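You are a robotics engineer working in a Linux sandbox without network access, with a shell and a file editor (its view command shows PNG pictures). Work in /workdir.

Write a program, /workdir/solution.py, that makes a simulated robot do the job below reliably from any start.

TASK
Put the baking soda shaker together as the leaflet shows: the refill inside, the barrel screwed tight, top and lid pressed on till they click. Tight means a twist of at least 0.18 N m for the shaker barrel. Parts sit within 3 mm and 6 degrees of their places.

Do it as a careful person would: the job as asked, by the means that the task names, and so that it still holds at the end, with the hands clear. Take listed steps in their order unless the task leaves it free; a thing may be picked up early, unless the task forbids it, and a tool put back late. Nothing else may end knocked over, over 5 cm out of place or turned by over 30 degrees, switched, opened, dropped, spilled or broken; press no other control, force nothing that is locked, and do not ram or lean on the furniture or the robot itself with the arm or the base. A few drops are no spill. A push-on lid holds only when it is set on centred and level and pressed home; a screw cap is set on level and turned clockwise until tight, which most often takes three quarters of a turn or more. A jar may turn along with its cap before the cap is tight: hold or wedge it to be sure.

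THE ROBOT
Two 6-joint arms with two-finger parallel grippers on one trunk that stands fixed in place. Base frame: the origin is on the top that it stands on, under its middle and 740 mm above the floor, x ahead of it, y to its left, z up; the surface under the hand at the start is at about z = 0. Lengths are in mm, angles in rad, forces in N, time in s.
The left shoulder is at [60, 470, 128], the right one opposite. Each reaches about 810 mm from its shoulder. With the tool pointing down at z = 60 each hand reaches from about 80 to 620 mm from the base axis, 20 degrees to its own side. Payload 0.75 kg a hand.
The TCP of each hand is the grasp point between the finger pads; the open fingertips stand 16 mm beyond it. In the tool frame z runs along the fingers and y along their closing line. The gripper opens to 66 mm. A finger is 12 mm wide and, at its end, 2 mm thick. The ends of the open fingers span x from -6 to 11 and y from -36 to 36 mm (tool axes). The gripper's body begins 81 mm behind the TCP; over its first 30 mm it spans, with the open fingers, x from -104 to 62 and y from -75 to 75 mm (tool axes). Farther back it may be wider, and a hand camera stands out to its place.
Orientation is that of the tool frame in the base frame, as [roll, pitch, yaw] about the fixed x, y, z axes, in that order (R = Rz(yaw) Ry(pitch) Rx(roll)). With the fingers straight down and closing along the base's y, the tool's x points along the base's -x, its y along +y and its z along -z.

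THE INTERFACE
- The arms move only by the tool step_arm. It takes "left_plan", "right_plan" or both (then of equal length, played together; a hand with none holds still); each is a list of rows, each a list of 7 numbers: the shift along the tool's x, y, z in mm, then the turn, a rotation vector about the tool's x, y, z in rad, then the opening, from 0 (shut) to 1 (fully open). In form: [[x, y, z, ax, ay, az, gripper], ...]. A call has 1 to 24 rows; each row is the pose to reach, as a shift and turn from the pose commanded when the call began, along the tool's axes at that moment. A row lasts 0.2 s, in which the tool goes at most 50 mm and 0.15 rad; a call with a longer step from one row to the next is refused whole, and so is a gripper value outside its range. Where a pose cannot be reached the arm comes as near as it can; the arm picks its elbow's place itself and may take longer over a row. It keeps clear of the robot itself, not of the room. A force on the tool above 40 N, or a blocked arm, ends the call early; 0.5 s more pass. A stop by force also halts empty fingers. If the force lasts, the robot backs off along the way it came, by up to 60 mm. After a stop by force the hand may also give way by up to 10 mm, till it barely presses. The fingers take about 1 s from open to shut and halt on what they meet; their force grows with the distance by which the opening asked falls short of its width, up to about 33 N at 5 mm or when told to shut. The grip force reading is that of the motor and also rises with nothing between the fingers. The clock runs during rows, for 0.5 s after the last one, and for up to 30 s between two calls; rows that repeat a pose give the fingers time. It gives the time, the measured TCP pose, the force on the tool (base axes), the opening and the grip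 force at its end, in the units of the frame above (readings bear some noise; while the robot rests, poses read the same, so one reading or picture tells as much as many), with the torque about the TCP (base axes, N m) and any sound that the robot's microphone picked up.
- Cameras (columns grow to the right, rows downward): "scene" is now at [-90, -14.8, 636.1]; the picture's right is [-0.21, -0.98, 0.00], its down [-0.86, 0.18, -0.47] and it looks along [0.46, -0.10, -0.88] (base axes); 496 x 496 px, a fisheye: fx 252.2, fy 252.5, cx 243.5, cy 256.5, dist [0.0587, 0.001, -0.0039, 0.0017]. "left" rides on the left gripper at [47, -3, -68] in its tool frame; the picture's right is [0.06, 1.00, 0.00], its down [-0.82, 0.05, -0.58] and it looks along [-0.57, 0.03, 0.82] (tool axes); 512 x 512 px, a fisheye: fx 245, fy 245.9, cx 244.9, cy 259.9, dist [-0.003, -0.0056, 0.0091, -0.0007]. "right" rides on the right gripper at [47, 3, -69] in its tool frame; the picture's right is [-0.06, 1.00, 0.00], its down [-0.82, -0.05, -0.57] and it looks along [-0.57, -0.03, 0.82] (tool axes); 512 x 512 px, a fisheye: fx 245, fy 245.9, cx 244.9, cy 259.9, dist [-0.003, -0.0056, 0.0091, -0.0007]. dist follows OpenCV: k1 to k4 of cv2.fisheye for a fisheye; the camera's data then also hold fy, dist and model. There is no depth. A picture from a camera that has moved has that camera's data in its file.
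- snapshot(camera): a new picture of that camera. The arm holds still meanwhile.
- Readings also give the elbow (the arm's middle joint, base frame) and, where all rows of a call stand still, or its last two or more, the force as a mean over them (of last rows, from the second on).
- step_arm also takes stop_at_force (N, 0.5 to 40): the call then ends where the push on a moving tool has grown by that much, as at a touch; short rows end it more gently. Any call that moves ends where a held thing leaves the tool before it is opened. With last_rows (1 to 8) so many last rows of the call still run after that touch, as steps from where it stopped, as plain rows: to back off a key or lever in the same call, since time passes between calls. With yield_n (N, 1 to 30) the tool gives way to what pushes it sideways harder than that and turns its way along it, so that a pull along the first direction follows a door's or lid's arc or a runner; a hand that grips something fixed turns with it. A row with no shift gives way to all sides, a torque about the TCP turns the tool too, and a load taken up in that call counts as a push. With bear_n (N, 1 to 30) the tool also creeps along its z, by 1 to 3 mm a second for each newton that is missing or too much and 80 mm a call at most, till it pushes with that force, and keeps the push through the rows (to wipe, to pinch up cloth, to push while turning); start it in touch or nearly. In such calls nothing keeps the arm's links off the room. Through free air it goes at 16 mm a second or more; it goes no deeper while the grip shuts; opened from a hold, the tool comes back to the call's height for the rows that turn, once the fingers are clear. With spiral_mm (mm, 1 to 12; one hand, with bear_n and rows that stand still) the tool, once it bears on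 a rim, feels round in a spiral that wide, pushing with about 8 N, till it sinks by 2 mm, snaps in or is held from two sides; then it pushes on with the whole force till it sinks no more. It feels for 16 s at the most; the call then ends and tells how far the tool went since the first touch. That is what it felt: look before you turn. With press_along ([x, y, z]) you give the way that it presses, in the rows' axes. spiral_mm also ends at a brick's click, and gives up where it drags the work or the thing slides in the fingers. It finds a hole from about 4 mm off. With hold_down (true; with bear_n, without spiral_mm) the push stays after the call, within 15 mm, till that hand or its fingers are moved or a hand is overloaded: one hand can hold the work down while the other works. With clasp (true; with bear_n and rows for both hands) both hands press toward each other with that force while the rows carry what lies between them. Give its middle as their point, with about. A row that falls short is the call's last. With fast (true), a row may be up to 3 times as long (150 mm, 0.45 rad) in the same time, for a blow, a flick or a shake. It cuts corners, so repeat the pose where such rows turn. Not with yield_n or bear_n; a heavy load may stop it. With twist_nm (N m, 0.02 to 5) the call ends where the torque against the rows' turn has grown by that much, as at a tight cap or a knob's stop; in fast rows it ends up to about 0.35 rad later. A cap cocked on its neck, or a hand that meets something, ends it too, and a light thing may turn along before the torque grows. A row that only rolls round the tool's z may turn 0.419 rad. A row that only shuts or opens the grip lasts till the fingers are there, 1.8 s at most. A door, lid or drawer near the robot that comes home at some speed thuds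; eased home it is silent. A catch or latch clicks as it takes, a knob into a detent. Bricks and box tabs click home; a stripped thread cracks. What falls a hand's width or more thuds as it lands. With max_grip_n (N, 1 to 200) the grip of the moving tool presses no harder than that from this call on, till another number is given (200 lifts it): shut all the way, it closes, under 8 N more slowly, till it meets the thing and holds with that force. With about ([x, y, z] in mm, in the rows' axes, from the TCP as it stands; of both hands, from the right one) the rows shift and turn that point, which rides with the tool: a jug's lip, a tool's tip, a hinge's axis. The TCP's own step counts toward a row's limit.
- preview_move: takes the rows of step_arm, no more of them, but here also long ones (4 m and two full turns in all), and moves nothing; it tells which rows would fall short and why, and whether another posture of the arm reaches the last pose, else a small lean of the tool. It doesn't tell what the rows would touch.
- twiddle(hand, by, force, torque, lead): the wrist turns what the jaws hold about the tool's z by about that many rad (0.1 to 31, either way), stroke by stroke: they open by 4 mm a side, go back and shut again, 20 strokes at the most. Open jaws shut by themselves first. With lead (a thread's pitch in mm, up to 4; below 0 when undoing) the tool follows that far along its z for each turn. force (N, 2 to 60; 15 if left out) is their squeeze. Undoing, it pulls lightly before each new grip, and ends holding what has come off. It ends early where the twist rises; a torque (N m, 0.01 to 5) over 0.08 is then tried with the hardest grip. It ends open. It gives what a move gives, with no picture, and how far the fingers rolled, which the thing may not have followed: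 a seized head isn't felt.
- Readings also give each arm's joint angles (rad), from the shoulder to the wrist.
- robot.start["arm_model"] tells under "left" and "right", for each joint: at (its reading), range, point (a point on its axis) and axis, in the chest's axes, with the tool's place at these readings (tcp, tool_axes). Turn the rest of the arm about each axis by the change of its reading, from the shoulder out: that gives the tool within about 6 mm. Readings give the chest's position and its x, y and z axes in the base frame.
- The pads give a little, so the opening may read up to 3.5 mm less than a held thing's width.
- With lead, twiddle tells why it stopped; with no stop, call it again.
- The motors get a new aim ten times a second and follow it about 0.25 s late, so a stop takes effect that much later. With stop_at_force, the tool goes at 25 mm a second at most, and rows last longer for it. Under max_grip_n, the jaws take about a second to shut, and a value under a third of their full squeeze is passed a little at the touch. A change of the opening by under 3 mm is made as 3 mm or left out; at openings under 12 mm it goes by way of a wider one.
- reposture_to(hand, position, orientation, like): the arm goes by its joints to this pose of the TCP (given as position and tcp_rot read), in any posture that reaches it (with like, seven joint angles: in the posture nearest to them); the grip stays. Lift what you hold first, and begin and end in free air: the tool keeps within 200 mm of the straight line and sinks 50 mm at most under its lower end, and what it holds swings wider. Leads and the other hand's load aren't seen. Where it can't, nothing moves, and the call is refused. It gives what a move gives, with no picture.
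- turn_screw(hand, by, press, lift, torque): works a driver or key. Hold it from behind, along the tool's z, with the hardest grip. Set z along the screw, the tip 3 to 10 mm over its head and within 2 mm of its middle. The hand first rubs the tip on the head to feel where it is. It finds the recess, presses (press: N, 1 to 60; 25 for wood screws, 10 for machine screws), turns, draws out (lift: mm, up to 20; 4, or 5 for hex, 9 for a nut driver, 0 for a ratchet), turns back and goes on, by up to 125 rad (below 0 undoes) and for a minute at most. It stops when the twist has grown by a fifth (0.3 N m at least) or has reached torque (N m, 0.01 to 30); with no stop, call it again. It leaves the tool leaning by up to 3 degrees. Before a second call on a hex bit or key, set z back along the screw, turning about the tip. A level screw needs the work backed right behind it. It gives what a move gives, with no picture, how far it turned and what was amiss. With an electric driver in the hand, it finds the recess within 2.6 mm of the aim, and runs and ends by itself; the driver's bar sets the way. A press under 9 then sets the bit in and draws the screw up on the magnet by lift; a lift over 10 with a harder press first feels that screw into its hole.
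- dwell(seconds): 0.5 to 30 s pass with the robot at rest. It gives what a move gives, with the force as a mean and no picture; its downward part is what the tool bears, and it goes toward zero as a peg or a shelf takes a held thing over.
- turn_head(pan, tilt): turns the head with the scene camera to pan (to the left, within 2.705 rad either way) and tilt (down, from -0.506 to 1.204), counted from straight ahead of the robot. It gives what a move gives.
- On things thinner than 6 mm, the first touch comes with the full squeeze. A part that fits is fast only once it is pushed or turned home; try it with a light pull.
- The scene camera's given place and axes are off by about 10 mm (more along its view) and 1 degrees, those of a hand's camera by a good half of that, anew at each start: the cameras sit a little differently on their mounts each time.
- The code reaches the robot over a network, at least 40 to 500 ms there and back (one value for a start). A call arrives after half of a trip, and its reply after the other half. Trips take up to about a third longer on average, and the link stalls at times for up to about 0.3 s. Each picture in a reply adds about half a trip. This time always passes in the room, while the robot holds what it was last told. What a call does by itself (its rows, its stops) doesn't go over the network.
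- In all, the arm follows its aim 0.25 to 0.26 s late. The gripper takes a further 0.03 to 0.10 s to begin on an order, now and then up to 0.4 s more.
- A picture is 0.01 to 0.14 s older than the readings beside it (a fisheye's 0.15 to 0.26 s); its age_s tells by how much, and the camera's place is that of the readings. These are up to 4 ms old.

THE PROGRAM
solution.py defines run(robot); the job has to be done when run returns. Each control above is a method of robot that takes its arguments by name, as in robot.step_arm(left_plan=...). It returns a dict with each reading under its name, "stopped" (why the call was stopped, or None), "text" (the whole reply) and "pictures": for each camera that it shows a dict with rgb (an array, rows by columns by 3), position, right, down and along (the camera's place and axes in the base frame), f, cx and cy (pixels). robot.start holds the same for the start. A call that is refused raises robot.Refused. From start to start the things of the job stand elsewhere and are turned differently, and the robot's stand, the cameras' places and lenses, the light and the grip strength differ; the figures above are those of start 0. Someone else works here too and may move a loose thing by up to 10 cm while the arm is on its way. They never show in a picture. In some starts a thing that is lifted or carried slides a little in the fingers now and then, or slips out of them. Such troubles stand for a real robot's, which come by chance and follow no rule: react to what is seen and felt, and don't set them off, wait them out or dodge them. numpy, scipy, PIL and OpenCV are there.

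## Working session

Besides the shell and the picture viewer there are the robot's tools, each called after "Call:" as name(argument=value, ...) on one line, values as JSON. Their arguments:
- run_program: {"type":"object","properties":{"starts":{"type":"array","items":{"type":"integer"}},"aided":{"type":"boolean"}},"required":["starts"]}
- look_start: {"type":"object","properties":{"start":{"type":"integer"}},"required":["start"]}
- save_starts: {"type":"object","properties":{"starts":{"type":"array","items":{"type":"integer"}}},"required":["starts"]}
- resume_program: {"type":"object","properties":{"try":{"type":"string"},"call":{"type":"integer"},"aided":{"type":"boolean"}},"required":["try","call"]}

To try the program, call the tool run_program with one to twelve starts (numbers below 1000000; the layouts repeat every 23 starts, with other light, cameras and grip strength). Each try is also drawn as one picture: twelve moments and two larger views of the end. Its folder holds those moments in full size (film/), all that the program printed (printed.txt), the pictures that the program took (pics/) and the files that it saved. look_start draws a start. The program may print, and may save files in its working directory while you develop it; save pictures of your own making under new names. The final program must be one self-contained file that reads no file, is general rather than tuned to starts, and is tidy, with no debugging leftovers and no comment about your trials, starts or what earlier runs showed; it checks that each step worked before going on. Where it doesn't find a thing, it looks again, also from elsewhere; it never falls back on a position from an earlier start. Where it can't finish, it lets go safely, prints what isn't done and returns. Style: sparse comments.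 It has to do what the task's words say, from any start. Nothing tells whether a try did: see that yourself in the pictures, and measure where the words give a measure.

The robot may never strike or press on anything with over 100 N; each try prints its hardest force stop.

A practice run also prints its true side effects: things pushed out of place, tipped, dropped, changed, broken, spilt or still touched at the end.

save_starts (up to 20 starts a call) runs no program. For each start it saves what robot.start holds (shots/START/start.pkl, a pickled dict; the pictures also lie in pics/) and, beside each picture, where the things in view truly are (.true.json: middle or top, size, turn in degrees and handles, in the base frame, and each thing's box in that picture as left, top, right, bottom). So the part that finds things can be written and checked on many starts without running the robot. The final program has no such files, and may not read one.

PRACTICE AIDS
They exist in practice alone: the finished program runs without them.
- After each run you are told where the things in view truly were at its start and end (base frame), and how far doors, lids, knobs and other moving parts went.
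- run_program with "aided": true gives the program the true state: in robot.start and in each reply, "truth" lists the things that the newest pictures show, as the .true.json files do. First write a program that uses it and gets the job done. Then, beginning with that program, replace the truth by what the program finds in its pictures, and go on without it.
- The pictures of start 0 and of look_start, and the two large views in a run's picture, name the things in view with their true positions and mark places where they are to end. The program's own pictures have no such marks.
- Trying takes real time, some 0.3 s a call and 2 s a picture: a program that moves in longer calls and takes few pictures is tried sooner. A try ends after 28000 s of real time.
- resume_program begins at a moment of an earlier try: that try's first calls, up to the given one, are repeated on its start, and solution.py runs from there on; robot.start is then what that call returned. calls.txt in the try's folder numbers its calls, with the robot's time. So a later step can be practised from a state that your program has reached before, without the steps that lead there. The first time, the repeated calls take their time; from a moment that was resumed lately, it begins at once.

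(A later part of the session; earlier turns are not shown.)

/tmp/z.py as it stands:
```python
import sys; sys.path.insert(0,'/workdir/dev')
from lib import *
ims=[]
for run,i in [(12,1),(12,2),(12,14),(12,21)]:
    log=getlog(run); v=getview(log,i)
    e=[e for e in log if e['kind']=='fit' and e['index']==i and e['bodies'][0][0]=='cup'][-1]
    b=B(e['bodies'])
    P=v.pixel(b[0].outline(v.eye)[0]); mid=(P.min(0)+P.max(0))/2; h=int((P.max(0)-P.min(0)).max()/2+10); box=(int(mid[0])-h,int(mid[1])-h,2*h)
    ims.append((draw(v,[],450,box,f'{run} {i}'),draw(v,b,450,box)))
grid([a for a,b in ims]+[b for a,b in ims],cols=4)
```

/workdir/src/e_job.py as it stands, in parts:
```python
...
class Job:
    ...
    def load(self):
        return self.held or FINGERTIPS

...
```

```bash
cd /workdir && sed -n 262,355p src/e_job.py; cat dev/dbg.py dev/build.py
```

```text
        arm.set_grip(hold.width + 3 if hold.inside else 0, hold.force)
        SAY('gripped', name, arm.width, arm.reply[arm.side + '_grip_force'])  #dbg
        held = arm.to_tool(body)
        self.held = held.moved(-held.at(hold.height) * [0, 1, 0], swing(held.axis, unit(held.axis * [1, 0, 1])), held.at(hold.height))
        del self.parts[name]
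        arm.move(arm.p + (32 if body.axis[2] > 0.5 else 85) * UP, step=10)
        self.see_held(arm.look(), 1.5)

    def see_held(self, view, size, screens=()):
        """Updates the held part's place in the hand; if it has slid or swung far, the search is widened."""
        arm, hold = self.arm, HOLDS[self.held.name]
        pivot = self.carried.at(hold.height)
        for size, swings in ((size, [0]), (3, [0] if hold.inside else np.arange(-1.2, 1.3, 0.2))):
            guesses = [self.carried.moved(0, rot(arm.R[:, 1] * turn), pivot) for turn in swings]
            tilt = 0.05 if hold.inside and size < 3 else size * np.array([0.3, 1.4, 0.1])
            fit = search(view, guesses, size * np.array([1, 0.2, 1.4]), tilt, screens=screens, R=arm.R, pivot=pivot)
            SAY('  held', self.held.name, fit.match, 'foot', arm.to_tool(fit.body).foot, 'axis', np.degrees(arm.to_tool(fit.body).axis[:2]), 'w', arm.width)  #dbg
            if fit.match > 0.42:
                break
        if not hold.holds(arm.width) or fit.match < 0.3:
            raise Dropped(f'the {self.held.name} is no longer in the fingers')
        self.held = arm.to_tool(fit.body)

    def carry_pose(self, foot, axis, R):
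        R = swing(R @ self.load.axis, axis) @ R
        return foot - R @ self.load.foot, R

    def free_spot(self, site):
        """A place on the board for the held part, clear of the others and of where the shaker is built."""
        spots = np.stack(np.meshgrid(np.arange(200, 460, 15), np.arange(-440, 441, 15), [BOARD_TOP]), -1).reshape(-1, 3)
        gaps = [norm((spots - other.middle)[:, :2]) for other in self.parts.values()] + [norm((spots - site)[:, :2]) - 40]
        reach = norm((spots - self.arm.shoulder)[:, :2])
        score = np.minimum(np.min(gaps, 0), 115) - 0.08 * norm(spots - self.carried.middle) - np.maximum(abs(reach - 360) - 110, 0)
        return spots[np.argmax(score - 1000 * (self.board.inside(spots) < 50))]

    def put_down(self, spot):
        arm, name = self.arm, self.held.name
        level = self.carry_pose(spot, UP, arm.R)[1]
        options = []
        for yaw in np.arange(-np.pi, np.pi, 0.2):
            p, R = self.carry_pose(spot, UP, rot(UP * yaw) @ level)
            q = arm.posture(p, R)
            if q is not None and arm.posture(p + 60 * UP, R) is not None:
                options.append((min(self.room(p, R), 25) - 2 * abs(q[5]) - 4 * abs(q[3]), p, R))
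        if not options:
            raise Failed(f'no way to put the {name} down')
        _, p, R = max(options, key=lambda option: option[0])
        self.travel(p + 25 * UP, R)
        self.see_held(arm.look(), 1.5)
        p, R = self.carry_pose(spot, UP, R)
        arm.move(p + 8 * UP, R, step=8)
        for _ in range(8):
            height = arm.p[2]
            arm.move(np.r_[p[:2], height - 6], R, step=3, free=False)
            SAY('  down', self.carried.foot, arm.force)  #dbg
            if arm.p[2] > height - 1.5 and self.carried.foot[2] < BOARD_TOP + 8:
                break
        body = self.carried
        self.release(HOLDS[name].opening, [body], 20)
        self.parts[name] = self.board.stand(name, body.foot)

    def release(self, opening, bodies, gap):
        """Lets go, and draws the fingers back till they are clear of the bodies."""
        arm, self.held = self.arm, None
        arm.set_grip(opening)
        back = TIP - min(((body.hull() - arm.p) @ arm.R[:, 2]).min() for body in bodies) + gap
        arm.move(arm.p - max(back, 0) * arm.R[:, 2], step=10, free=False)

    # The place for the shaker

    def clearances(self, site):
        return {name: norm((body.middle - site)[:2]) - (90 if name in ORDER[1:4] else 122)
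                for name, body in self.parts.items() if name != 'cup'}

    def choose_site(self):
        """A place on the board that both hands reach, with few parts in the way."""
        best = np.inf, None
        for x in range(200, 301, 10):
            for y in range(-60, 61, 10):
                site = np.array([x, y, BOARD_TOP])
                reach = max(norm((site - arm.shoulder)[:2]) for arm in self.arms)
                gaps = self.clearances(site).values()
                cost = 40 * sum(gap < 0 for gap in gaps) + 0.2 * reach - 0.3 * min([15] + [gap for gap in gaps if gap >= 0])
                if reach < 525 and self.board.inside(site) > 42 and cost < best[0]:
                    best = cost, site
        SAY('site', best)  #dbg
        if best[1] is None:
            raise Failed('there is no place to build the shaker')
        return best[1]

    def tune(self, arm):
        """Looks at the standing cup from all round, to learn the errors of this arm's readings."""
        self.use(arm)
        sightings, cup, bearing = [], self.cup, arm.bearing(self.cup.foot)
import pickle as _pickle, traceback as _tb, time as _time, zlib as _zlib
_LOG = []
_OUT = open('say.txt', 'w')
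def TRACE(kind, **k):
    if 'view' in k:
        v = k.pop('view')
        if kind in ('look', 'scene'):
            v.index = sum(1 for e in _LOG if e['kind'] in ('look', 'scene'))
            k['pic'] = dict(png=cv2.imencode('.png', v.rgb)[1], f=v.focal[0], fy=v.focal[1], cx=v.centre[0], cy=v.centre[1], dist=v.dist, position=v.eye, right=v.R[:, 0], down=v.R[:, 1], along=v.R[:, 2])
        k['index'] = getattr(v, 'index', None)
    for key, x in list(k.items()):
        if isinstance(x, (list, tuple)) and x and isinstance(x[0], Body): k[key] = [(b.name, b.foot, b.axis) for b in x]
    _LOG.append(dict(kind=kind, call=_Spy.n, **k))
def SAY(*a):
    with np.printoptions(precision=1, suppress=True, linewidth=200):
        (lambda *x: print(*x, file=_OUT, flush=True))(f'[{_Spy.n} {_Spy.t:.0f}s v{sum(1 for e in _LOG if e["kind"] in ("look", "scene")) - 1}]', *[round(float(x), 2) if isinstance(x, (float, np.floating)) else x for x in a])
def _plain(x):
    if isinstance(x, (Body, Board, Arm, Job)): return ('OBJ', type(x).__name__, {k: _plain(v) for k, v in x.__dict__.items() if k not in ('robot', 'reply')})
    if isinstance(x, View): return None
    if isinstance(x, dict): return {k: _plain(v) for k, v in x.items()}
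    if isinstance(x, list): return [_plain(v) for v in x]
    return x
def _revive(x, robot):
    if isinstance(x, tuple) and len(x) == 3 and isinstance(x[0], str) and x[0] == 'OBJ':
        o = object.__new__(globals()[x[1]]); o.__dict__.update({k: _revive(v, robot) for k, v in x[2].items()})
        if x[1] in ('Arm', 'Job'): o.robot = robot; o.reply = robot.start
        if x[1] == 'Job': o.arm = [a for a in o.arms if a.side == o.arm.side][0]
        return o
    if isinstance(x, dict): return {k: _revive(v, robot) for k, v in x.items()}
    if isinstance(x, list): return [_revive(v, robot) for v in x]
    return x
def CHECK(job, label):
    SAY('CHECK', label)
    _LOG.append(dict(kind='state', call=_Spy.n, label=label, state=_pickle.dumps((_plain(job), dict(_Spy.truth)))))
def PEEK():
    if globals().get('_PEEK'): _Spy.me.snapshot(camera='scene')
    return ''
def RESUME(robot, job, todo):
    _Spy.me = robot
    if '_STATE' not in globals(): return job, todo
    state, truth = _pickle.loads(_STATE)
    _Spy.truth.update({**truth, **_Spy.truth}); _Spy.n = _CALL
    old = _revive(state, robot)
    for a, b in zip(job.arms, old.arms): b.__dict__.update({**a.__dict__, **b.__dict__})
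    old.__dict__.update({**job.__dict__, **old.__dict__})
    return old, ORDER[old.count:]
NAMES={'shaker cup':'cup','baking soda refill':'refill','shaker seal':'seal','grip band':'band','lump sieve':'sieve','shaker barrel':'barrel','sprinkler top':'top','shaker lid':'lid','shaker board':'board','shaker leaflet':'leaflet'}
LONG={b:a for a,b in NAMES.items()}
def TRUE(n):
    t = _Spy.truth.get(LONG[n])
    return f"T({t['centre'][0]:.0f},{t['centre'][1]:.0f},{t['centre'][2]:.0f} t{t['tilt']} y{t['yaw']:.0f})" if t else ''
def REL(n):
    a, b = _Spy.truth.get(LONG[n]), _Spy.truth.get(LONG['cup'])
    return f"R({a['centre'][0]-b['centre'][0]:.0f},{a['centre'][1]-b['centre'][1]:.0f},{a['centre'][2]-b['centre'][2]+29-SHAPES[n].height/2:.1f} t{a['tilt']})" if a and b else ''
class _Spy:
    truth = {}
    n = 0; t = 0
    def __init__(s, robot): s._r = robot; s.start = robot.start; s.Refused = robot.Refused; s._truth(robot.start)
    def _truth(s, r):
        for t in r.get('truth') or []: s.truth[t['name']] = t
    def __getattr__(s, name):
        f = getattr(s._r, name)
        def call(**k):
            r = f(**k); _Spy.n += 1; _Spy.t = r.get('time_s', _Spy.t); s._truth(r)
            extra = [l for l in r['text'].split('\n') if not l.startswith(('time_s', 'left_', 'right_', 'chest', 'head', 'left joints', 'right joints', 'taken', 'stops so far', 'hardest press'))]
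            if extra or r['stopped']: SAY('  <', name, extra or r['stopped'])
            _LOG.append(dict(kind='call', call=_Spy.n, name=name, args=k, reply={a: b for a, b in r.items() if a not in ('pictures', 'text')}))
            return r
        return call
_run = run
def run(robot):
    _Spy.truth.clear(); _LOG.clear(); _Spy.n = 0
    t0 = _time.time(); c0 = _time.process_time()
    try: _run(_Spy(robot))
    except Exception: SAY(_tb.format_exc()); print(_tb.format_exc()[-300:])
    finally:
        _pickle.dump(_LOG, open('log.pkl', 'wb')); print('real', round(_time.time() - t0), 'cpu', round(_time.process_time() - c0))
import sys,glob
final='final' in sys.argv
extra=[a for a in sys.argv[1:] if a.endswith('.py')]
s=''.join(open(f).read() for f in sorted(glob.glob('/workdir/src/*.py')))
if final: s=''.join(l for l in s.splitlines(True) if not l.rstrip().endswith('#dbg'))
else: s+=''.join('\n'+open(f).read() for f in extra)+'\n'+open('/workdir/dev/dbg.py').read()
if 'peek' in sys.argv: s+='_PEEK=True\n'
for a in sys.argv[1:]:
    if ':' in a:
        import pickle
        run,call=a.split(':'); run,_,st=run.partition('.')
        log=pickle.load(open(glob.glob(f'/workdir/runs/{int(run):03d}_start{st or "*"}')[0]+'/log.pkl','rb'))
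        e=[e for e in log if e['kind']=='state' and e['call']==int(call)][-1]; print('resume at',e['label'])
        s+=f"_CALL={call}\n_STATE={e['state']!r}\n"
open('/workdir/solution.py','w').write(s); compile(s,'solution.py','exec'); print(len(s.splitlines()),'lines')
```

```bash
cd /workdir && cat src/b_view.py src/d_scene.py
```

```text
class View:
    """A fisheye picture with its camera's pose."""

    def __init__(self, picture):
        self.rgb = picture['rgb']
        self.focal = np.array([picture['f'], picture['fy']])
        self.centre = np.array([picture['cx'], picture['cy']])
        self.dist = np.array(picture['dist'])
        self.eye = np.array(picture['position'], float)
        self.R = rot(rotvec(np.array([picture['right'], picture['down'], picture['along']]).T))
        self.image = cv2.GaussianBlur(self.rgb.astype(np.float32), (0, 0), 0.7)
        self.floor = 0.15 * np.percentile(self.image, 70)
        dark = cv2.GaussianBlur(self.image.max(2), (0, 0), 1.5) < 9
        rows, columns = np.indices(dark.shape)
        dark &= np.hypot(columns - self.centre[0], rows - self.centre[1]) > 235
        self.blind = cv2.dilate(dark.astype(np.uint8), np.ones((13, 13), np.uint8))
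        self.blind[[0, 1, 2, -3, -2, -1]] = self.blind[:, [0, 1, 2, -3, -2, -1]] = 1
        self.fingers = None
        self.maps = None

    def stretch(self, theta):
        return 1 + np.polyval([*self.dist[::-1], 0], theta * theta)

    def pixel(self, points):
        X = (points - self.eye) @ self.R
        r = np.hypot(X[..., 0], X[..., 1]) + 1e-9
        theta = np.arctan2(r, X[..., 2])
        return self.centre + self.focal * X[..., :2] * (theta * self.stretch(theta) / r)[..., None]

    def ray(self, pixels):
        m = (np.asarray(pixels, float) - self.centre) / self.focal
        r = norm(m) + 1e-9
        theta = r
        for _ in range(8):
            theta = r / self.stretch(theta)
        return np.concatenate([m * (np.sin(theta) / r)[..., None], np.cos(theta)[..., None]], -1) @ self.R.T

    def sample(self, pixels, image=None):
        image = self.image if image is None else image
        flat = pixels.reshape(-1, 2).astype(np.float32)
        grid = np.concatenate([flat, np.zeros((1024 - len(flat) % 1024, 2), np.float32)]).reshape(-1, 1024, 2)
        values = cv2.remap(image, grid, None, cv2.INTER_LINEAR, borderMode=cv2.BORDER_REPLICATE)
        return values.reshape((-1,) + image.shape[2:])[:len(flat)].reshape(pixels.shape[:-1] + image.shape[2:])

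    def sees(self, points):
        pixels = self.pixel(points)
        seen = self.sample(pixels, self.blind) == 0
        if self.fingers:
            mask, tcp, closing, width = self.fingers
            seen &= (self.sample(pixels, mask) == 0) | (abs((points - tcp) @ closing) < width / 2 - 1.5)
        return seen

    def normals(self, points, tangents):
        pixels = self.pixel(points)
        t = unit(self.pixel(points + 0.05 * tangents) - pixels)
        return pixels, t[:, ::-1] * [1, -1]

    def slopes(self, points, normals):
        """Pixels along the normals for each mm that the points move."""
        here = self.pixel(points)
        return np.stack([((self.pixel(points + 0.01 * e) - here) * normals).sum(1) / 0.01 for e in np.eye(3)], 1)

    def nearest_edges(self, pixels, normals, reach, image=None):
        """Offset and contrast of the likeliest smooth edge along each normal; a grey image must brighten along it."""
        offsets = np.arange(-int(2 * reach + 2), int(2 * reach + 2) + 0.1, 0.5)
        steps = np.r_[offsets[0] - 0.5, offsets, offsets[-1] + 0.5]
        line = pixels[:, None] + steps[:, None] * normals[:, None]
        along = 1.5 * (normals[:, ::-1] * [1, -1])[:, None]
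        strip = self.sample(np.stack([line - along, line, line + along]), image).mean(0)
        change, level = strip[:, 2:] - strip[:, :-2], strip[:, 1:-1]
        i = np.arange(len(pixels))
        if image is None:
            linked = (norm(np.diff(pixels, axis=0)) < 12) & ((normals[1:] * normals[:-1]).sum(1) > 0.9)
            trio = change[np.stack([i - np.r_[False, linked], i, i + np.r_[linked, False]])]
            mean = trio.mean(0)
            change, level = norm(mean) - 0.8 * norm(trio - mean).mean(0), level.mean(-1)
        change = np.maximum(change, 0)
        contrast = change / (level + self.floor)
        peak = (change[:, 1:-1] >= change[:, :-2]) & (change[:, 1:-1] > change[:, 2:])
        merit = peak * np.sqrt(np.minimum(contrast[:, 1:-1], 0.25)) * np.exp(-0.5 * (offsets[1:-1] / reach) ** 2)
        k = merit.argmax(1) + 1
        a, b, c = change[i, k - 1], change[i, k], change[i, k + 1]
        found = merit.max(1) > 0
        return found * (offsets[k] + 0.25 * (a - c) / np.minimum(a - 2 * b + c, -1e-6)), found * contrast[i, k]

    def align(self, points, tangents, step):
        """Moves the camera till a dark outline whose place is known fits the picture; gives the share that fits."""
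        eye, R, grey = self.eye, self.R, self.image.mean(2)
        soft = cv2.GaussianBlur(np.log(grey + 10), (0, 0), 2)
        normals = self.normals(points, tangents)[1]
        line = np.arange(-14, 15) * step
        shifts = np.stack(np.meshgrid(line[2:-2], line[4:-4], line), -1).reshape(-1, 3)
        pixels = self.pixel(points[::2] - shifts[:, None])
        rise = self.sample(pixels + 3 * normals[::2], soft) - self.sample(pixels - 3 * normals[::2], soft)
        self.eye = eye + shifts[np.minimum(rise, 0.8).mean(1).argmax()]
        hold = np.diag([0.008] * 3 + [2500] * 3)
        for reach in (4, 3, 2, 1.5, 1, 1):
            pixels, normals = self.normals(points, tangents)
            offsets, contrast = self.nearest_edges(pixels, normals, reach, grey)
            slopes = self.slopes(points, normals)
            J = -np.hstack([slopes, np.cross(points - self.eye, slopes)])
            JW = J.T * (np.clip(contrast / 0.1, 0, 1) / (1 + (2 * offsets / reach) ** 2))
            change = np.linalg.solve(JW @ J + hold, JW @ offsets - hold @ np.r_[self.eye - eye, rotvec(self.R @ R.T)])
            self.eye, self.R = self.eye + change[:3], rot(change[3:]) @ self.R
        return np.mean((abs(offsets) < 0.6) & (contrast > 0.05))

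    def edge_sums(self, pixels, normals, weights, reach):
        """Mean contrast across an outline for each shift of it by up to reach pixels."""
        if self.maps is None:
            gx, gy = (cv2.Sobel(self.image, cv2.CV_32F, i, 1 - i, scale=1 / 8) for i in (1, 0))
            level = cv2.GaussianBlur(self.image.mean(2), (0, 0), 1.5) + self.floor
            xx, xy, yy = ((a * b).sum(2) / level ** 2 for a, b in ((gx, gx), (gx, gy), (gy, gy)))
            maps = []
            for t in np.arange(8) * np.pi / 8:
                c, s = float(np.cos(t)), float(np.sin(t))
                contrast = np.sqrt(np.clip(xx * c * c + 2 * xy * c * s + yy * s * s, 0, 0.01))
                maps.append(cv2.GaussianBlur(contrast * (1 - self.blind), (0, 0), 0.9))
            self.maps = np.pad(maps - 0.7 * np.roll(maps, 4, 0), ((0, 0), (150, 150), (150, 150)))
        turns = np.round(np.arctan2(normals[:, 1], normals[:, 0]) * 8 / np.pi).astype(int) % 8
        total = np.zeros((2 * reach + 1,) * 2, np.float32)
        for k, (x, y), w in zip(turns, np.round(pixels).astype(int) + 150, weights.tolist()):
            total += w * self.maps[k, y - reach:y + reach + 1, x - reach:x + reach + 1]
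        return total / (weights.sum() + 5)


def visible_edges(view, body, others, count=90):
    points, tangents, weights = body.outline(view.eye, count)
    seen = view.sees(points)
    for other in others:
        if other is not body:
            seen &= ~other.hides(points, view.eye, 0.1)
    return points[seen], tangents[seen], weights[seen]


def spread(bodies, shift, tilt, own=None, R=np.eye(3), pivot=None):
    """Covariance of the bodies' poses: a shared shift (mm) and tilt (degrees) along R, and each one's own (side, height, tilt)."""
    pivot = bodies[-1].top if pivot is None else pivot
    link = np.zeros((6 * len(bodies), 6))
    private = np.zeros((6 * len(bodies),) * 2)
    for i, body in enumerate(bodies):
        link[6 * i:6 * i + 6] = np.eye(6)
        link[6 * i:6 * i + 3, 3:] = np.cross(np.eye(3), body.middle - pivot).T
        side, height, lean = own[i] if own else (0.01, 0.01, 0.01)
        axial = np.outer(body.axis, body.axis)
        private[6 * i:6 * i + 3, 6 * i:6 * i + 3] = side ** 2 * (np.eye(3) - axial) + height ** 2 * axial
        private[6 * i + 3:6 * i + 6, 6 * i + 3:6 * i + 6] = np.radians(lean) ** 2 * np.eye(3)
    root = link @ np.kron(np.eye(2), R) * np.r_[np.broadcast_to(shift, 3), np.radians(np.broadcast_to(tilt, 3))]
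    return root @ root.T + private


COARSE = (2.5, 2, 1.5, 1.2, 1, 0.8, 0.8)
FINE = (1.5, 1.5, 1.2, 1, 0.8, 0.8)


@dataclass
class Fit:
    bodies: list
    match: float
    merit: float

    @property
    def body(self):
        return self.bodies[-1]


def shares(pixels, normals):
    """Less than one where outlines run over the same edge in the picture."""
    apart = pixels[:, None] - pixels
    aside = (apart * normals[:, None]).sum(-1)
    near = np.exp(-(apart * apart).sum(-1) / 50) * (abs(aside) < 1.3) * (abs(normals @ normals.T) > 0.9)
    i = np.arange(len(pixels))
    return (near * (abs(i[:, None] - i) < 7)).sum(1) / near.sum(1)


def refine(view, bodies, expected, cov, screens=(), reaches=COARSE):
    """Fits the bodies' edges to the picture, held near the expected poses."""
    stiffness = np.linalg.inv(cov)
    for reach in reaches:
        edges = [visible_edges(view, body, [*bodies, *screens]) for body in bodies]
        points, tangents, weights = (np.concatenate(column) for column in zip(*edges))
        if len(points) < 10:
            return Fit(expected, 0.0, -np.inf)
        owner = np.repeat(np.arange(len(bodies)), [len(edge[0]) for edge in edges])
        pixels, normals = view.normals(points, tangents)
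        offsets, contrast = view.nearest_edges(pixels, normals, reach)
        strength = weights * np.clip((contrast - 0.006) / 0.035, 0, 1)
        slopes = view.slopes(points, normals)
        J = np.zeros((len(points), len(bodies), 6))
        middles = np.array([body.middle for body in bodies])[owner]
        J[np.arange(len(points)), owner] = np.hstack([slopes, np.cross(points - middles, slopes)])
        J = J.reshape(len(points), -1)
        JW = J.T * (2 * strength / reach ** 2 / (1 + (2 * offsets / reach) ** 2))
        off = np.concatenate([[*(b.middle - e.middle), *np.cross(e.axis, b.axis)] for b, e in zip(bodies, expected)])
        step = np.linalg.solve(JW @ J + stiffness, JW @ offsets - stiffness @ off)
        bodies = [b.moved(x[:3], rot(x[3:]), b.middle) for b, x in zip(bodies, step.reshape(-1, 6))]
    share = shares(pixels, normals)
    hits, total = (share * strength * np.exp(-0.5 * (offsets / 0.6) ** 2)).sum(), share @ weights
    return Fit(bodies, hits / (total + 5), hits - 0.2 * total - 0.7 * off @ stiffness @ off)


def locate(view, expected, shift, tilt, screens=(), keep=4, **priors):
    """Searches for bodies that lie within about twice shift (mm) and tilt (degrees) of the expected poses."""
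    cov = spread(expected, shift, tilt, **priors)
    shift, tilt = np.max(shift), np.max(tilt)
    pivot = expected[-1].top
    sight, far = unit(pivot - view.eye), norm(pivot - view.eye)
    reach = int(np.clip(2.2 * shift * view.focal[0] / far, 3, 110))
    u = unit(np.cross(expected[-1].axis, sight))
    v = np.cross(expected[-1].axis, u)
    leans = [np.zeros(3)]
    for ring in np.arange(3.0, min(1.6 * tilt, 10) + 0.1, 3.0):
        turns = np.linspace(0, 2 * np.pi, 6, endpoint=False) + ring
        leans += [np.radians(ring) * (np.cos(t) * u + np.sin(t) * v) for t in turns]
    steps = int(min(2 * shift, 24) / (0.022 * far))
    shifts = np.arange(-reach, reach + 1) * far / view.focal[0] / shift
    penalty = 0.0006 * (shifts[:, None] ** 2 + shifts ** 2)
    guesses = []
    for lean in leans:
        for depth in np.arange(-steps, steps + 1) * 0.022 * far:
            bodies = [b.moved(depth * sight, rot(lean), pivot) for b in expected]
            edges = [visible_edges(view, b, [*bodies, *screens], 48) for b in bodies]
            points, tangents, weights = (np.concatenate(column) for column in zip(*edges))
            if len(points) > 10:
                sums = view.edge_sums(*view.normals(points, tangents), weights, reach) - penalty
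                row, column = np.unravel_index(sums.argmax(), sums.shape)
                turn = swing(sight, view.ray(view.pixel(pivot) + [column - reach, row - reach]))
                guesses.append((sums.max(), [b.moved(0, turn, view.eye) for b in bodies]))
    guesses.sort(key=lambda guess: -guess[0])
    starts = [expected] + [bodies for _, bodies in guesses[:keep]]
    best = max((refine(view, bodies, expected, cov, screens) for bodies in starts), key=lambda fit: fit.merit)
    for lean in np.radians([3.0, 1.5] if tilt < 2.5 else [6.0, 3.0, 1.5]):
        starts = [[b.moved(0, rot(lean * way), best.body.top) for b in best.bodies] for way in (u, -u, v, -v)]
        best = max([best] + [refine(view, bodies, expected, cov, screens, FINE) for bodies in starts], key=lambda fit: fit.merit)
    TRACE('fit', view=view, bodies=best.bodies, matches=[best.match], expected=expected, screens=list(screens), shift=shift, tilt=tilt, cov=cov)  #dbg
    return best


# The mix of log red, green and blue that marks a part, and the value from which on it does.
TINTS = {'seal': ((1, -1, 0), 0.45), 'top': ((-1, 1, 0), 0.25), 'lid': ((0, 1, -1), 0.6)}


class Tint:
    """Where a picture has the colour of a part, in the neighbourhood of that part."""

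    def __init__(self, view, body, screens=()):
        mix, level = TINTS[body.name]
        turns = np.linspace(-1, 1, 110) * (body.shape.radius + 18) / norm(body.middle - view.eye)
        sight = unit(body.middle - view.eye)
        u = unit(np.cross(sight, view.R[:, 1]))
        rays = (sight + turns[:, None, None] * u + turns[:, None] * np.cross(sight, u)).reshape(-1, 3)
        self.eye, self.rays = view.eye, rays[view.sees(view.eye + 1000 * rays)]
        self.values = np.clip((np.log(view.sample(view.pixel(self.eye + self.rays)) + 8) @ mix - level) / 0.15, -1, 1)
        self.depths = np.min([np.full(len(self.rays), 1e4)] + [other.cast(self.eye, self.rays) for other in screens], 0)

    def under(self, body):
        return self.values[body.cast(self.eye, self.rays) < self.depths]

    def share(self, body):
        values = self.under(body)
        return (values > 0).sum() / (len(values) + 10)

    def fit(self, guesses):
        body = max(guesses, key=lambda guess: self.under(guess).sum())
        steps = np.vstack([np.eye(5), -np.eye(5)]) * [0.5, 0.5, 1, 0.03, 0.03]
        for size in (2, 2, 1, 1, 1, 1, 0.5, 0.5, 0.5, 0.5):
            options = [body.moved(step[:3], rot([*step[3:], 0]), body.middle) for step in size * steps]
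            body = max([body, *options], key=lambda option: self.under(option).sum())
        return body


def search(view, guesses, *spreads, screens=(), **priors):
    """The best fit of one part near any of the guesses; its match is nil if the part's colour isn't there."""
    fits = [locate(view, [guess], *spreads, screens, **priors) for guess in guesses]
    fit = max(fits, key=lambda fit: fit.merit)
    if fit.body.name in TINTS and Tint(view, fit.body, screens).share(fit.body) < 0.45:
        fit.match = 0.0
    return fit


SHOULDERS = np.array([[60.0, 470.0], [60.0, -470.0]])
PLATE = 102.5
# Log colour to brightness, red over green, green over blue.
FEATURES = np.array([[1 / 3, 1, 0], [1 / 3, -1, 1], [1 / 3, 0, -1]], np.float32)
# Mean and spread of these and of the grain: for the parts against the table, and for the bare top in light and shade.
LOOKS = {'hollow': ((-1.6, 0.03, 0.0, 1.5), (0.5, 0.05, 0.06, 0.5)), 'cup': ((-0.38, 0.05, 0.06, 1.4), (0.25, 0.05, 0.08, 0.5)),
         'refill': ((0.17, 0.01, 0.03, 1.1), (0.2, 0.04, 0.04, 0.6)), 'seal': ((-0.52, 0.42, 0.2, 1.4), (0.16, 0.12, 0.06, 0.5)),
         'barrel': ((-0.02, 0.025, 0.02, 1.3), (0.2, 0.03, 0.04, 0.5)), 'band': ((-0.95, 0.05, 0.06, 1.5), (0.33, 0.05, 0.07, 0.5)),
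         'sieve': ((-0.08, 0.025, 0.015, 1.4), (0.22, 0.03, 0.04, 0.5)), 'top': ((-0.55, -0.62, 0.07, 1.2), (0.18, 0.25, 0.06, 0.6)),
         'lid': ((-0.2, 0.18, 0.88, 0.9), (0.13, 0.04, 0.25, 0.6))}
BARE = ((0.85, ((0, 0, 0, 0.25), (0.05, 0.015, 0.018, 0.3))), (0.15, ((-0.3, 0.01, 0.01, 0.4), (0.3, 0.025, 0.03, 0.35))),
        (0.08, ((-0.12, 0, 0, 1.3), (0.2, 0.03, 0.04, 0.4))))


def plate_edges():
    """The sides of the arms' eight-sided foot plates that the scene camera sees."""
    points, tangents = [], []
    for x, y in SHOULDERS:
        for turn, z in ((0, 10), (45, 5), (90, 0), (135, 0)):
            out, along, _ = rot(UP * np.radians(turn) * -np.sign(y)).T
            points.append([x, y, z] + PLATE * out + np.linspace(-32, 32, 10)[:, None] * along)
            tangents.append(np.tile(-along, (10, 1)))
    return np.concatenate(points), np.concatenate(tangents)


def find_board(view):
    x, y = np.meshgrid(np.arange(40.0, 650, 2), np.arange(-640.0, 640, 2))
    colours = np.log(view.sample(view.pixel(np.stack([x, y, 0 * x + BOARD_TOP], -1))) + 4)
    warmth = colours[..., 0] - colours[..., 2]
    table, wood = (np.median(warmth[(abs(x - middle) < 45) & (abs(y) < 300)]) for middle in (85, 430))
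    mask = cv2.morphologyEx((abs(warmth - wood) < (wood - table) / 2).astype(np.uint8), cv2.MORPH_OPEN, np.ones((9, 9), np.uint8))
    _, labels, stats, _ = cv2.connectedComponentsWithStats(mask)
    mask = labels == 1 + stats[1:, cv2.CC_STAT_AREA].argmax()
    middle, size, turn = cv2.minAreaRect(np.float32(np.column_stack([x[mask], y[mask]])))
    if abs(np.sort(size) - BOARD_SIZE).max() > 35:
        return None
    return Board(np.array(middle) + [(BOARD_SIZE[0] + 6 - min(size)) / 2, 0], np.radians((turn + 45) % 90 - 45))


def density(features, mean, deviation):
    return np.exp(-0.5 * (((features - np.float32(mean)) / np.float32(deviation)) ** 2).sum(-1)) / np.prod(deviation)


class Survey:
    """Tells from a picture of the whole table where the parts lie."""

    def __init__(self, view, board):
        self.view, self.board = view, board
        self.rays = view.ray(np.indices(view.blind.shape)[::-1].transpose(1, 2, 0))
        ground = view.eye + self.rays * ((BOARD_TOP / 2 - view.eye[2]) / np.minimum(self.rays[..., 2], -0.01))[..., None]
        x, y, inside = ground[..., 0], abs(ground[..., 1]), board.inside(ground)
        arms = (np.hypot(x - 60, y - 470) < 115) | (x < 145) & (y > 440) | (x < 60) & (y > 385)
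        mast = (np.hypot(x, y) < 56) | (x < 0) & (y < 60 - x / 2)
        free = (x > -70) & (x < 555) & (y < 640) & ~arms & ~mast & view.sees(ground)
        colours = np.log(view.image + 4) @ FEATURES
        table, wood = (np.median(colours[free & (side * inside > 8)], 0) for side in (-1, 1))
        plain = table + (wood - table) * cv2.GaussianBlur(np.float32(inside > 0), (0, 0), 1)[..., None]
        uneven = np.uint8(np.clip(128 + 200 * (colours - plain) * free[..., None], 0, 255))
        colours -= (cv2.medianBlur(uneven, 55) - np.float32(128)) / 200
        grain = cv2.GaussianBlur(abs(cv2.Laplacian(colours[..., 0], cv2.CV_32F)), (0, 0), 1.5)
        grain = np.minimum(np.log(grain / np.median(grain[free]) + 0.3), 1.5)[..., None]
        bare, covered = (np.concatenate([colours - base, grain], -1) for base in (plain, table))
        likely = {name: density(covered, *look) + 1 for name, look in LOOKS.items()}
        background = sum(share * density(bare, *look) for share, look in BARE) + 0.03 * np.max(list(likely.values()), 0) + 1
        self.odds = {name: free * np.float32(np.clip(np.log(value / background), -3, 3)) for name, value in likely.items()}
        self.bare, self.covered, self.free = bare, covered, free  #dbg

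    def spots(self, name):
        """The pixels round which the picture looks most like the part."""
        odds = np.max([self.odds[key] for key in (name, 'hollow', 'barrel')], 0) if name == 'cup' else self.odds[name]
        likeness = cv2.GaussianBlur(np.maximum(odds, 0), (0, 0), 6)
        rows, columns = np.nonzero((likeness == cv2.dilate(likeness, np.ones((9, 9), np.uint8))) & (likeness > 0.15))
        return np.column_stack([columns, rows])[np.argsort(-likeness[rows, columns])[:12]]

    def score(self, bodies, reach):
        """The evidence for the bodies at the best shift within reach, and the pixel of the first one's middle there."""
        middle = self.view.pixel(bodies[0].middle)
        x, y = np.round(middle).astype(int)
        half = int(self.view.focal[0] * (60 if len(bodies) == 1 else 105) / norm(bodies[0].middle - self.view.eye))
        if not all(half + reach <= value < len(self.rays) - half - reach for value in (x, y)):
            return 0, 0, middle
        rays = self.rays[y - half:y + half + 1, x - half:x + half + 1]
        depths = np.array([body.cast(self.view.eye, rays, 0.4) for body in bodies])
        covered = np.isfinite(depths).any(0)
        wide, near = (cv2.dilate(np.uint8(covered), cv2.getStructuringElement(cv2.MORPH_ELLIPSE, (size, size))) for size in (9, 3))
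        total = 0
        for body, depth in zip(bodies, depths):
            shown = covered & (depth == depths.min(0))
            masks = {body.name: shown}
            if body.name == 'cup':
                hollow = norm(across(self.view.eye + rays * np.minimum(depth, 1e4)[..., None] - body.foot, body.axis)) < 23.6
                masks = {'cup': shown & ~hollow, 'hollow': shown & hollow}
            for name, mask in masks.items():
                odds = self.odds[name][y - half - reach:y + half + reach + 1, x - half - reach:x + half + reach + 1]
                total = total + cv2.matchTemplate(odds, np.float32(mask), cv2.TM_CCORR)
                total = total - cv2.matchTemplate(np.maximum(odds, 0), np.float32(wide - near), cv2.TM_CCORR) * 0.8 * mask.sum() / covered.sum()
        points, tangents, weights = (np.concatenate(column) for column in zip(*(visible_edges(self.view, b, bodies, 36) for b in bodies)))
        if len(points) < 10:
            return 0, 0, middle
        total = total / (3 * covered.sum()) + 15 * self.view.edge_sums(*self.view.normals(points, tangents), weights, reach)
        _, best, _, shift = cv2.minMaxLoc(total)
        return best, covered.sum(), middle + shift - reach

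    def fit(self, place, count, spot):
        """Slides the part that place(point) sets down till it explains the picture round a pixel best."""
        point = np.array([300.0, 0, 0])
        for reach in (12, 3, 0):
            for _ in range(2):
                middle, ray = place(point).middle, self.view.ray(spot)
                point = point + self.view.eye + ray * (middle[2] - self.view.eye[2]) / ray[2] - middle
            body = place(point)
            bodies = stack_on(body, count) if body.name == 'cup' else [body]
            if reach:
                score, area, spot = self.score(bodies, reach)
        return (score - 0.12 * (body.axis[2] < 0.5)) * self.board.bears(body), area, bodies

    def places(self, name, count):
        yield partial(self.board.stand, name)
        yield partial(self.board.lean, name)
        if SHAPES[name].height > 25 and (name != 'cup' or count == 1):
            for yaw in np.arange(0, np.pi if name in ('refill', 'band') else 2 * np.pi, np.pi / 8):
                yield partial(self.board.lay, name, yaw=yaw)

    def clash(self, bodies, others):
        sight = bodies[0].middle + np.linspace(0, 140, 15)[:, None] * unit(self.view.eye - bodies[0].middle)
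        return any((other.distance(sight) < np.r_[18, np.zeros(14)]).any() for other in others)

    def find(self, names, count, doubted):
        """The named parts as far as they are seen, the cup with the first count parts. Doubted places weigh less."""
        choices = [(0.0, [])]
        self.fits = {}  #dbg
        for name in names:
            options = []
            self.fits[name] = []  #dbg
            for spot in self.spots(name):
                score, area, bodies = max((self.fit(place, count, spot) for place in self.places(name, count)), key=lambda fit: fit[0])
                self.fits[name].append((score, area, bodies))  #dbg
                score -= 0.65 + 0.25 * sum(body.name == name and norm(body.middle - bodies[0].middle) < 20 for body in doubted)
                options += [(score * area, bodies)] * int(score > 0)
            choices += [(total + gain, taken + [bodies]) for total, taken in choices for gain, bodies in options
                        if not any(self.clash(bodies, other) or self.clash(other, bodies) for other in taken)]
            choices = sorted(choices, key=lambda choice: -choice[0])[:60]
        self.choices = choices  #dbg
        return {bodies[0].name: bodies[0] for bodies in choices[0][1]}
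```

```bash
cd /workdir && cat dev/lib.py dev/show.py dev/z.py; ls; ls tries* runs* 2>/dev/null | tail -20
```

```text
import glob,pickle,sys,json
for _f in sorted(glob.glob('/workdir/src/*.py')): exec(compile(open(_f).read(),_f,'exec'))
def TRACE(*a,**k): pass
def SAY(*a): print(*a)
np.set_printoptions(suppress=True,linewidth=200,precision=1)
NAMES={'shaker cup':'cup','baking soda refill':'refill','shaker seal':'seal','grip band':'band','lump sieve':'sieve','shaker barrel':'barrel','sprinkler top':'top','shaker lid':'lid','shaker board':'board','shaker leaflet':'leaflet'}
def getlog(run):
    run,_,st=str(run).partition('.')
    if (run,st) not in _logs: _logs[run,st]=pickle.load(open(glob.glob(f'/workdir/runs/{int(run):03d}_start{st or "*"}')[0]+'/log.pkl','rb'))
    return _logs[run,st]
_logs={}
def getview(log,i):
    e=[e for e in log if e['kind'] in('look','scene')][i]; p=dict(e['pic']); p['rgb']=cv2.imdecode(p['png'],1); v=View(p)
    if e['kind']=='look':
        a=Arm.__new__(Arm); a.p,a.R,a.width,a.mount=e['p'],e['R'],e['width'],e['mount']; a.place_camera(v); v.arm=a
    v.e=e; return v
def B(l): return [Body(*x[:3]) for x in l]
def draw(v,bodies,S=500,box=None,text='',screens=()):
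    pts=[v.pixel(visible_edges(v,b,[*bodies,*screens],60)[0]) for b in bodies]
    if box is None:
        P=np.concatenate(pts+[np.zeros((0,2))])
        if len(P)<2: box=(0,0,512)
        else: mid=(P.min(0)+P.max(0))/2; h=int((P.max(0)-P.min(0)).max()/2+14); box=(int(mid[0])-h,int(mid[1])-h,2*h)
    x0,y0,w=box; k=S/w; M=np.array([[k,0,(0.5-x0)*k-0.5],[0,k,(0.5-y0)*k-0.5]])
    im=cv2.warpAffine(v.rgb,M,(S,S),flags=cv2.INTER_CUBIC); im=(255*(im/255.)**0.75).astype(np.uint8)
    for p,col in zip(pts,[(255,0,255),(0,255,0),(0,80,255),(255,128,0),(0,255,255)]*4):
        for q in p@M[:,:2].T+M[:,2]: cv2.circle(im,(int(q[0]*16),int(q[1]*16)),15,col,-1,cv2.LINE_AA,4)
    cv2.putText(im,text,(4,16),0,0.5,(0,0,0),3); cv2.putText(im,text,(4,16),0,0.5,(255,255,0),1)
    return im
def grid(ims,path='/tmp/a.png',cols=4):
    S=ims[0].shape[0]; cols=min(cols,len(ims)); rows=(len(ims)+cols-1)//cols; M=np.zeros((rows*S,cols*S,3),np.uint8)
    for i,im in enumerate(ims): M[i//cols*S:(i//cols+1)*S,i%cols*S:(i%cols+1)*S]=im
    cv2.imwrite(path,M[...,::-1])
def plot(series,title='',W=800,H=190):
    im=np.full((H,W,3),255,np.uint8); A=np.concatenate([np.asarray(s,float) for s in series]); lo,hi=A.min(),A.max(); hi+=1e-6; pad=0.08*(hi-lo); lo-=pad; hi+=pad
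    st=10**np.floor(np.log10((hi-lo)/3)); st*=1 if (hi-lo)/st<9 else 2 if (hi-lo)/st<16 else 5
    Y=lambda y:(H*(hi-np.asarray(y,float))/(hi-lo))
    for g in np.arange(np.ceil(lo/st),hi/st)*st: cv2.line(im,(0,int(Y(g))),(W,int(Y(g))),(220,220,220)); cv2.putText(im,'%g'%round(g,4),(0,int(Y(g))),0,0.35,(0,0,0))
    for s,c in zip(series,[(0,0,0),(255,0,0),(0,0,255),(0,150,0)]):
        P=np.stack([np.linspace(25,W-5,len(s)),Y(s)],1).astype(np.int32); cv2.polylines(im,[P],False,c,1,cv2.LINE_AA)
        for p in P: cv2.circle(im,tuple(map(int,p)),2,c,-1)
    cv2.putText(im,title,(W-150,14),0,0.5,(0,0,0)); im[-1]=0; return im
# usage: show.py RUN idx idx ... [full] [raw]  -> /tmp/a.png with fits drawn
import sys; sys.path.insert(0,'/workdir/dev')
from lib import *
log=getlog(sys.argv[1]); ims=[]; idx=[]
for a in sys.argv[2:]:
    if a[0].isdigit(): idx+=list(range(int(a.split('-')[0]),int(a.split('-')[-1])+1))
S=400 if len(idx)>6 else 560
for i in idx:
    v=getview(log,i); fits=[e for e in log if e['kind']=='fit' and e['index']==i]
    last={tuple(b[0] for b in e['bodies']):e for e in fits}
    bodies=[b for e in last.values() for b in B(e['bodies'])]
    ims.append(draw(v,[] if 'raw' in sys.argv else bodies,S,(0,0,512) if 'full' in sys.argv else None,f"v{i} "+' '.join('%.2f'%m for e in last.values() for m in e['matches'])))
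grid(ims,cols=4 if len(idx)>6 else 3)
import sys; sys.path.insert(0,'/workdir/dev')
from lib import *
ims=[]
for a in sys.argv[1:]:
    run,i,*n=a.split(':'); i=int(i)
    log=getlog(run); v=getview(log,i)
    e=[e for e in log if e['kind']=='fit' and e['index']==i and (not n or e['bodies'][0][0]==n[0])][-1]
    b=B(e['bodies'])
    P=np.concatenate([v.pixel(x.outline(v.eye)[0]) for x in b]); mid=(P.min(0)+P.max(0))/2; h=int((P.max(0)-P.min(0)).max()/2+10); box=(int(mid[0])-h,int(mid[1])-h,2*h)
    ims.append((draw(v,[],400,box,a),draw(v,b,400,box,' '.join('%.2f'%m for m in e['matches']))))
grid([a for a,b in ims]+[b for a,b in ims],cols=len(ims))
dev
pics
runs
shots
solution.py
src
start0
034_start26
034_start27
034_start28
034_start29
034_start30
034_start31
034_start32
034_start33
034_start34
035_start35
035_start36
035_start37
035_start38
035_start39
035_start40
035_start41
035_start42
035_start43
035_start44
035_start45
```

```bash
cd /workdir && sed -n 350,392p src/e_job.py; cat dev/tr.py | head -20; python3 - <<'E'
import pickle,numpy as np
s=pickle.load(open('shots/0/start.pkl','rb'))
for side in ('left','right'):
    m=s['arm_model'][side]; print(side,np.round(m['axis'],2).tolist(),m['range'],m['at'])
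E
```

```text
        return best[1]

    def tune(self, arm):
        """Looks at the standing cup from all round, to learn the errors of this arm's readings."""
        self.use(arm)
        sightings, cup, bearing = [], self.cup, arm.bearing(self.cup.foot)
        for roll, back, side, gap in ((-1.5, 15, 0, 35), (-1.5, 55, 0, 12), (0, 0, 0, 8), (0, 75, 0, 5), (0, 45, 40, 25), (0, 45, -40, 25),
                                      (0, 40, 0, 70), (1.5, 0, 0, 15), (1.5, 50, 0, 15)):
            R = downward(bearing + roll * arm.sign)
            p = cup.top + R @ [back, side, -TIP - gap]
            if arm.posture(p, R) is not None and self.room(p, R, 'cup') > 12:
                (arm.move if sightings else self.travel)(p, R)
                cup = self.find([cup], *((3, 1.5) if sightings else (8, 4)))
                sightings.append((arm.q, arm.to_tool(cup)))
        if len(sightings) < 4 or not arm.tune(sightings, self.cup):
            raise Failed(f'the {arm.side} camera does not make out the cup')

    def set_cup(self):
        if not self.count:
            site = self.choose_site()
            if self.held:
                self.put_down(site if self.held.name == 'cup' else self.free_spot(site))
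            for name, gap in self.clearances(site).items():
                if gap < 0:
                    self.pick(name)
                    self.put_down(self.free_spot(site))
            if norm(self.parts['cup'].foot - site) > 8:
                self.pick('cup')
                self.put_down(site)
            self.survey('cup')
            if norm(self.parts['cup'].top - site - SHAPES['cup'].height * UP) > 20:
                raise Failed('the cup does not stand where it was put')
            self.cup, self.count = self.parts.pop('cup'), 1
        for arm in self.arms[::-1]:
            if not arm.tuned:
                self.tune(arm)

    # Building it

    def see_stack(self, view, shift, loose=None):
        """Updates the shaker's place. A loose part, one that is not on its seat, is taken as a screen."""
        self.cup = Body('cup', self.cup.top * [1, 1, 0] + BOARD_TOP * UP, UP)
        stack = [body for body in self.stack if loose is None or body.name != loose.name]
# usage: tr.py RUN first last name name...
import sys; sys.path.insert(0,'/workdir/dev')
from lib import *
log=getlog(sys.argv[1]); last=None; LONG={b:a for a,b in NAMES.items()}
for e in log:
    if e['kind']=='call' and int(sys.argv[2])<=e['call']<=int(sys.argv[3]):
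        T={t['name']:t for t in e['reply'].get('truth') or []}
        s=' '.join(f"{n}{[int(x) for x in T[LONG[n]]['centre']]} t{T[LONG[n]]['tilt']} y{T[LONG[n]]['yaw']:.0f}" for n in sys.argv[4:] if LONG[n] in T)
        if s!=last and s: print(e['call'],e['name'],s)
        last=s
left [[0.0, 0.0, -1.0], [-0.04, 1.0, 0.0], [0.0, 0.0, 0.0], [-0.04, 1.0, 0.0], [-1.0, -0.04, -0.09], [-0.04, 1.0, -0.0], [0.01, 0.0, 1.0]] [[-3.05433, 3.05433], [-1.81514, 1.22173], [0.0, 0.0], [0.03491, 3.10669], [-3.05433, 3.05433], [-1.8326, 2.19911], [-3.05433, 3.05433]] [-0.04451, -0.3187, 0.0, 1.80188, 0.00017, 1.6729, -0.04538]
right [[0.0, 0.0, 1.0], [0.0, 1.0, 0.0], [0.0, 0.0, 0.0], [0.0, 1.0, 0.0], [1.0, -0.0, -0.09], [0.0, 1.0, -0.0], [-0.02, -0.0, -1.0]] [[-3.05433, 3.05433], [-1.81514, 1.22173], [0.0, 0.0], [0.03491, 3.10669], [-3.05433, 3.05433], [-1.8326, 2.19911], [-3.05433, 3.05433]] [-0.00157, -0.06597, 0.0, 1.73119, -0.00192, 1.49173, -0.00297]
```

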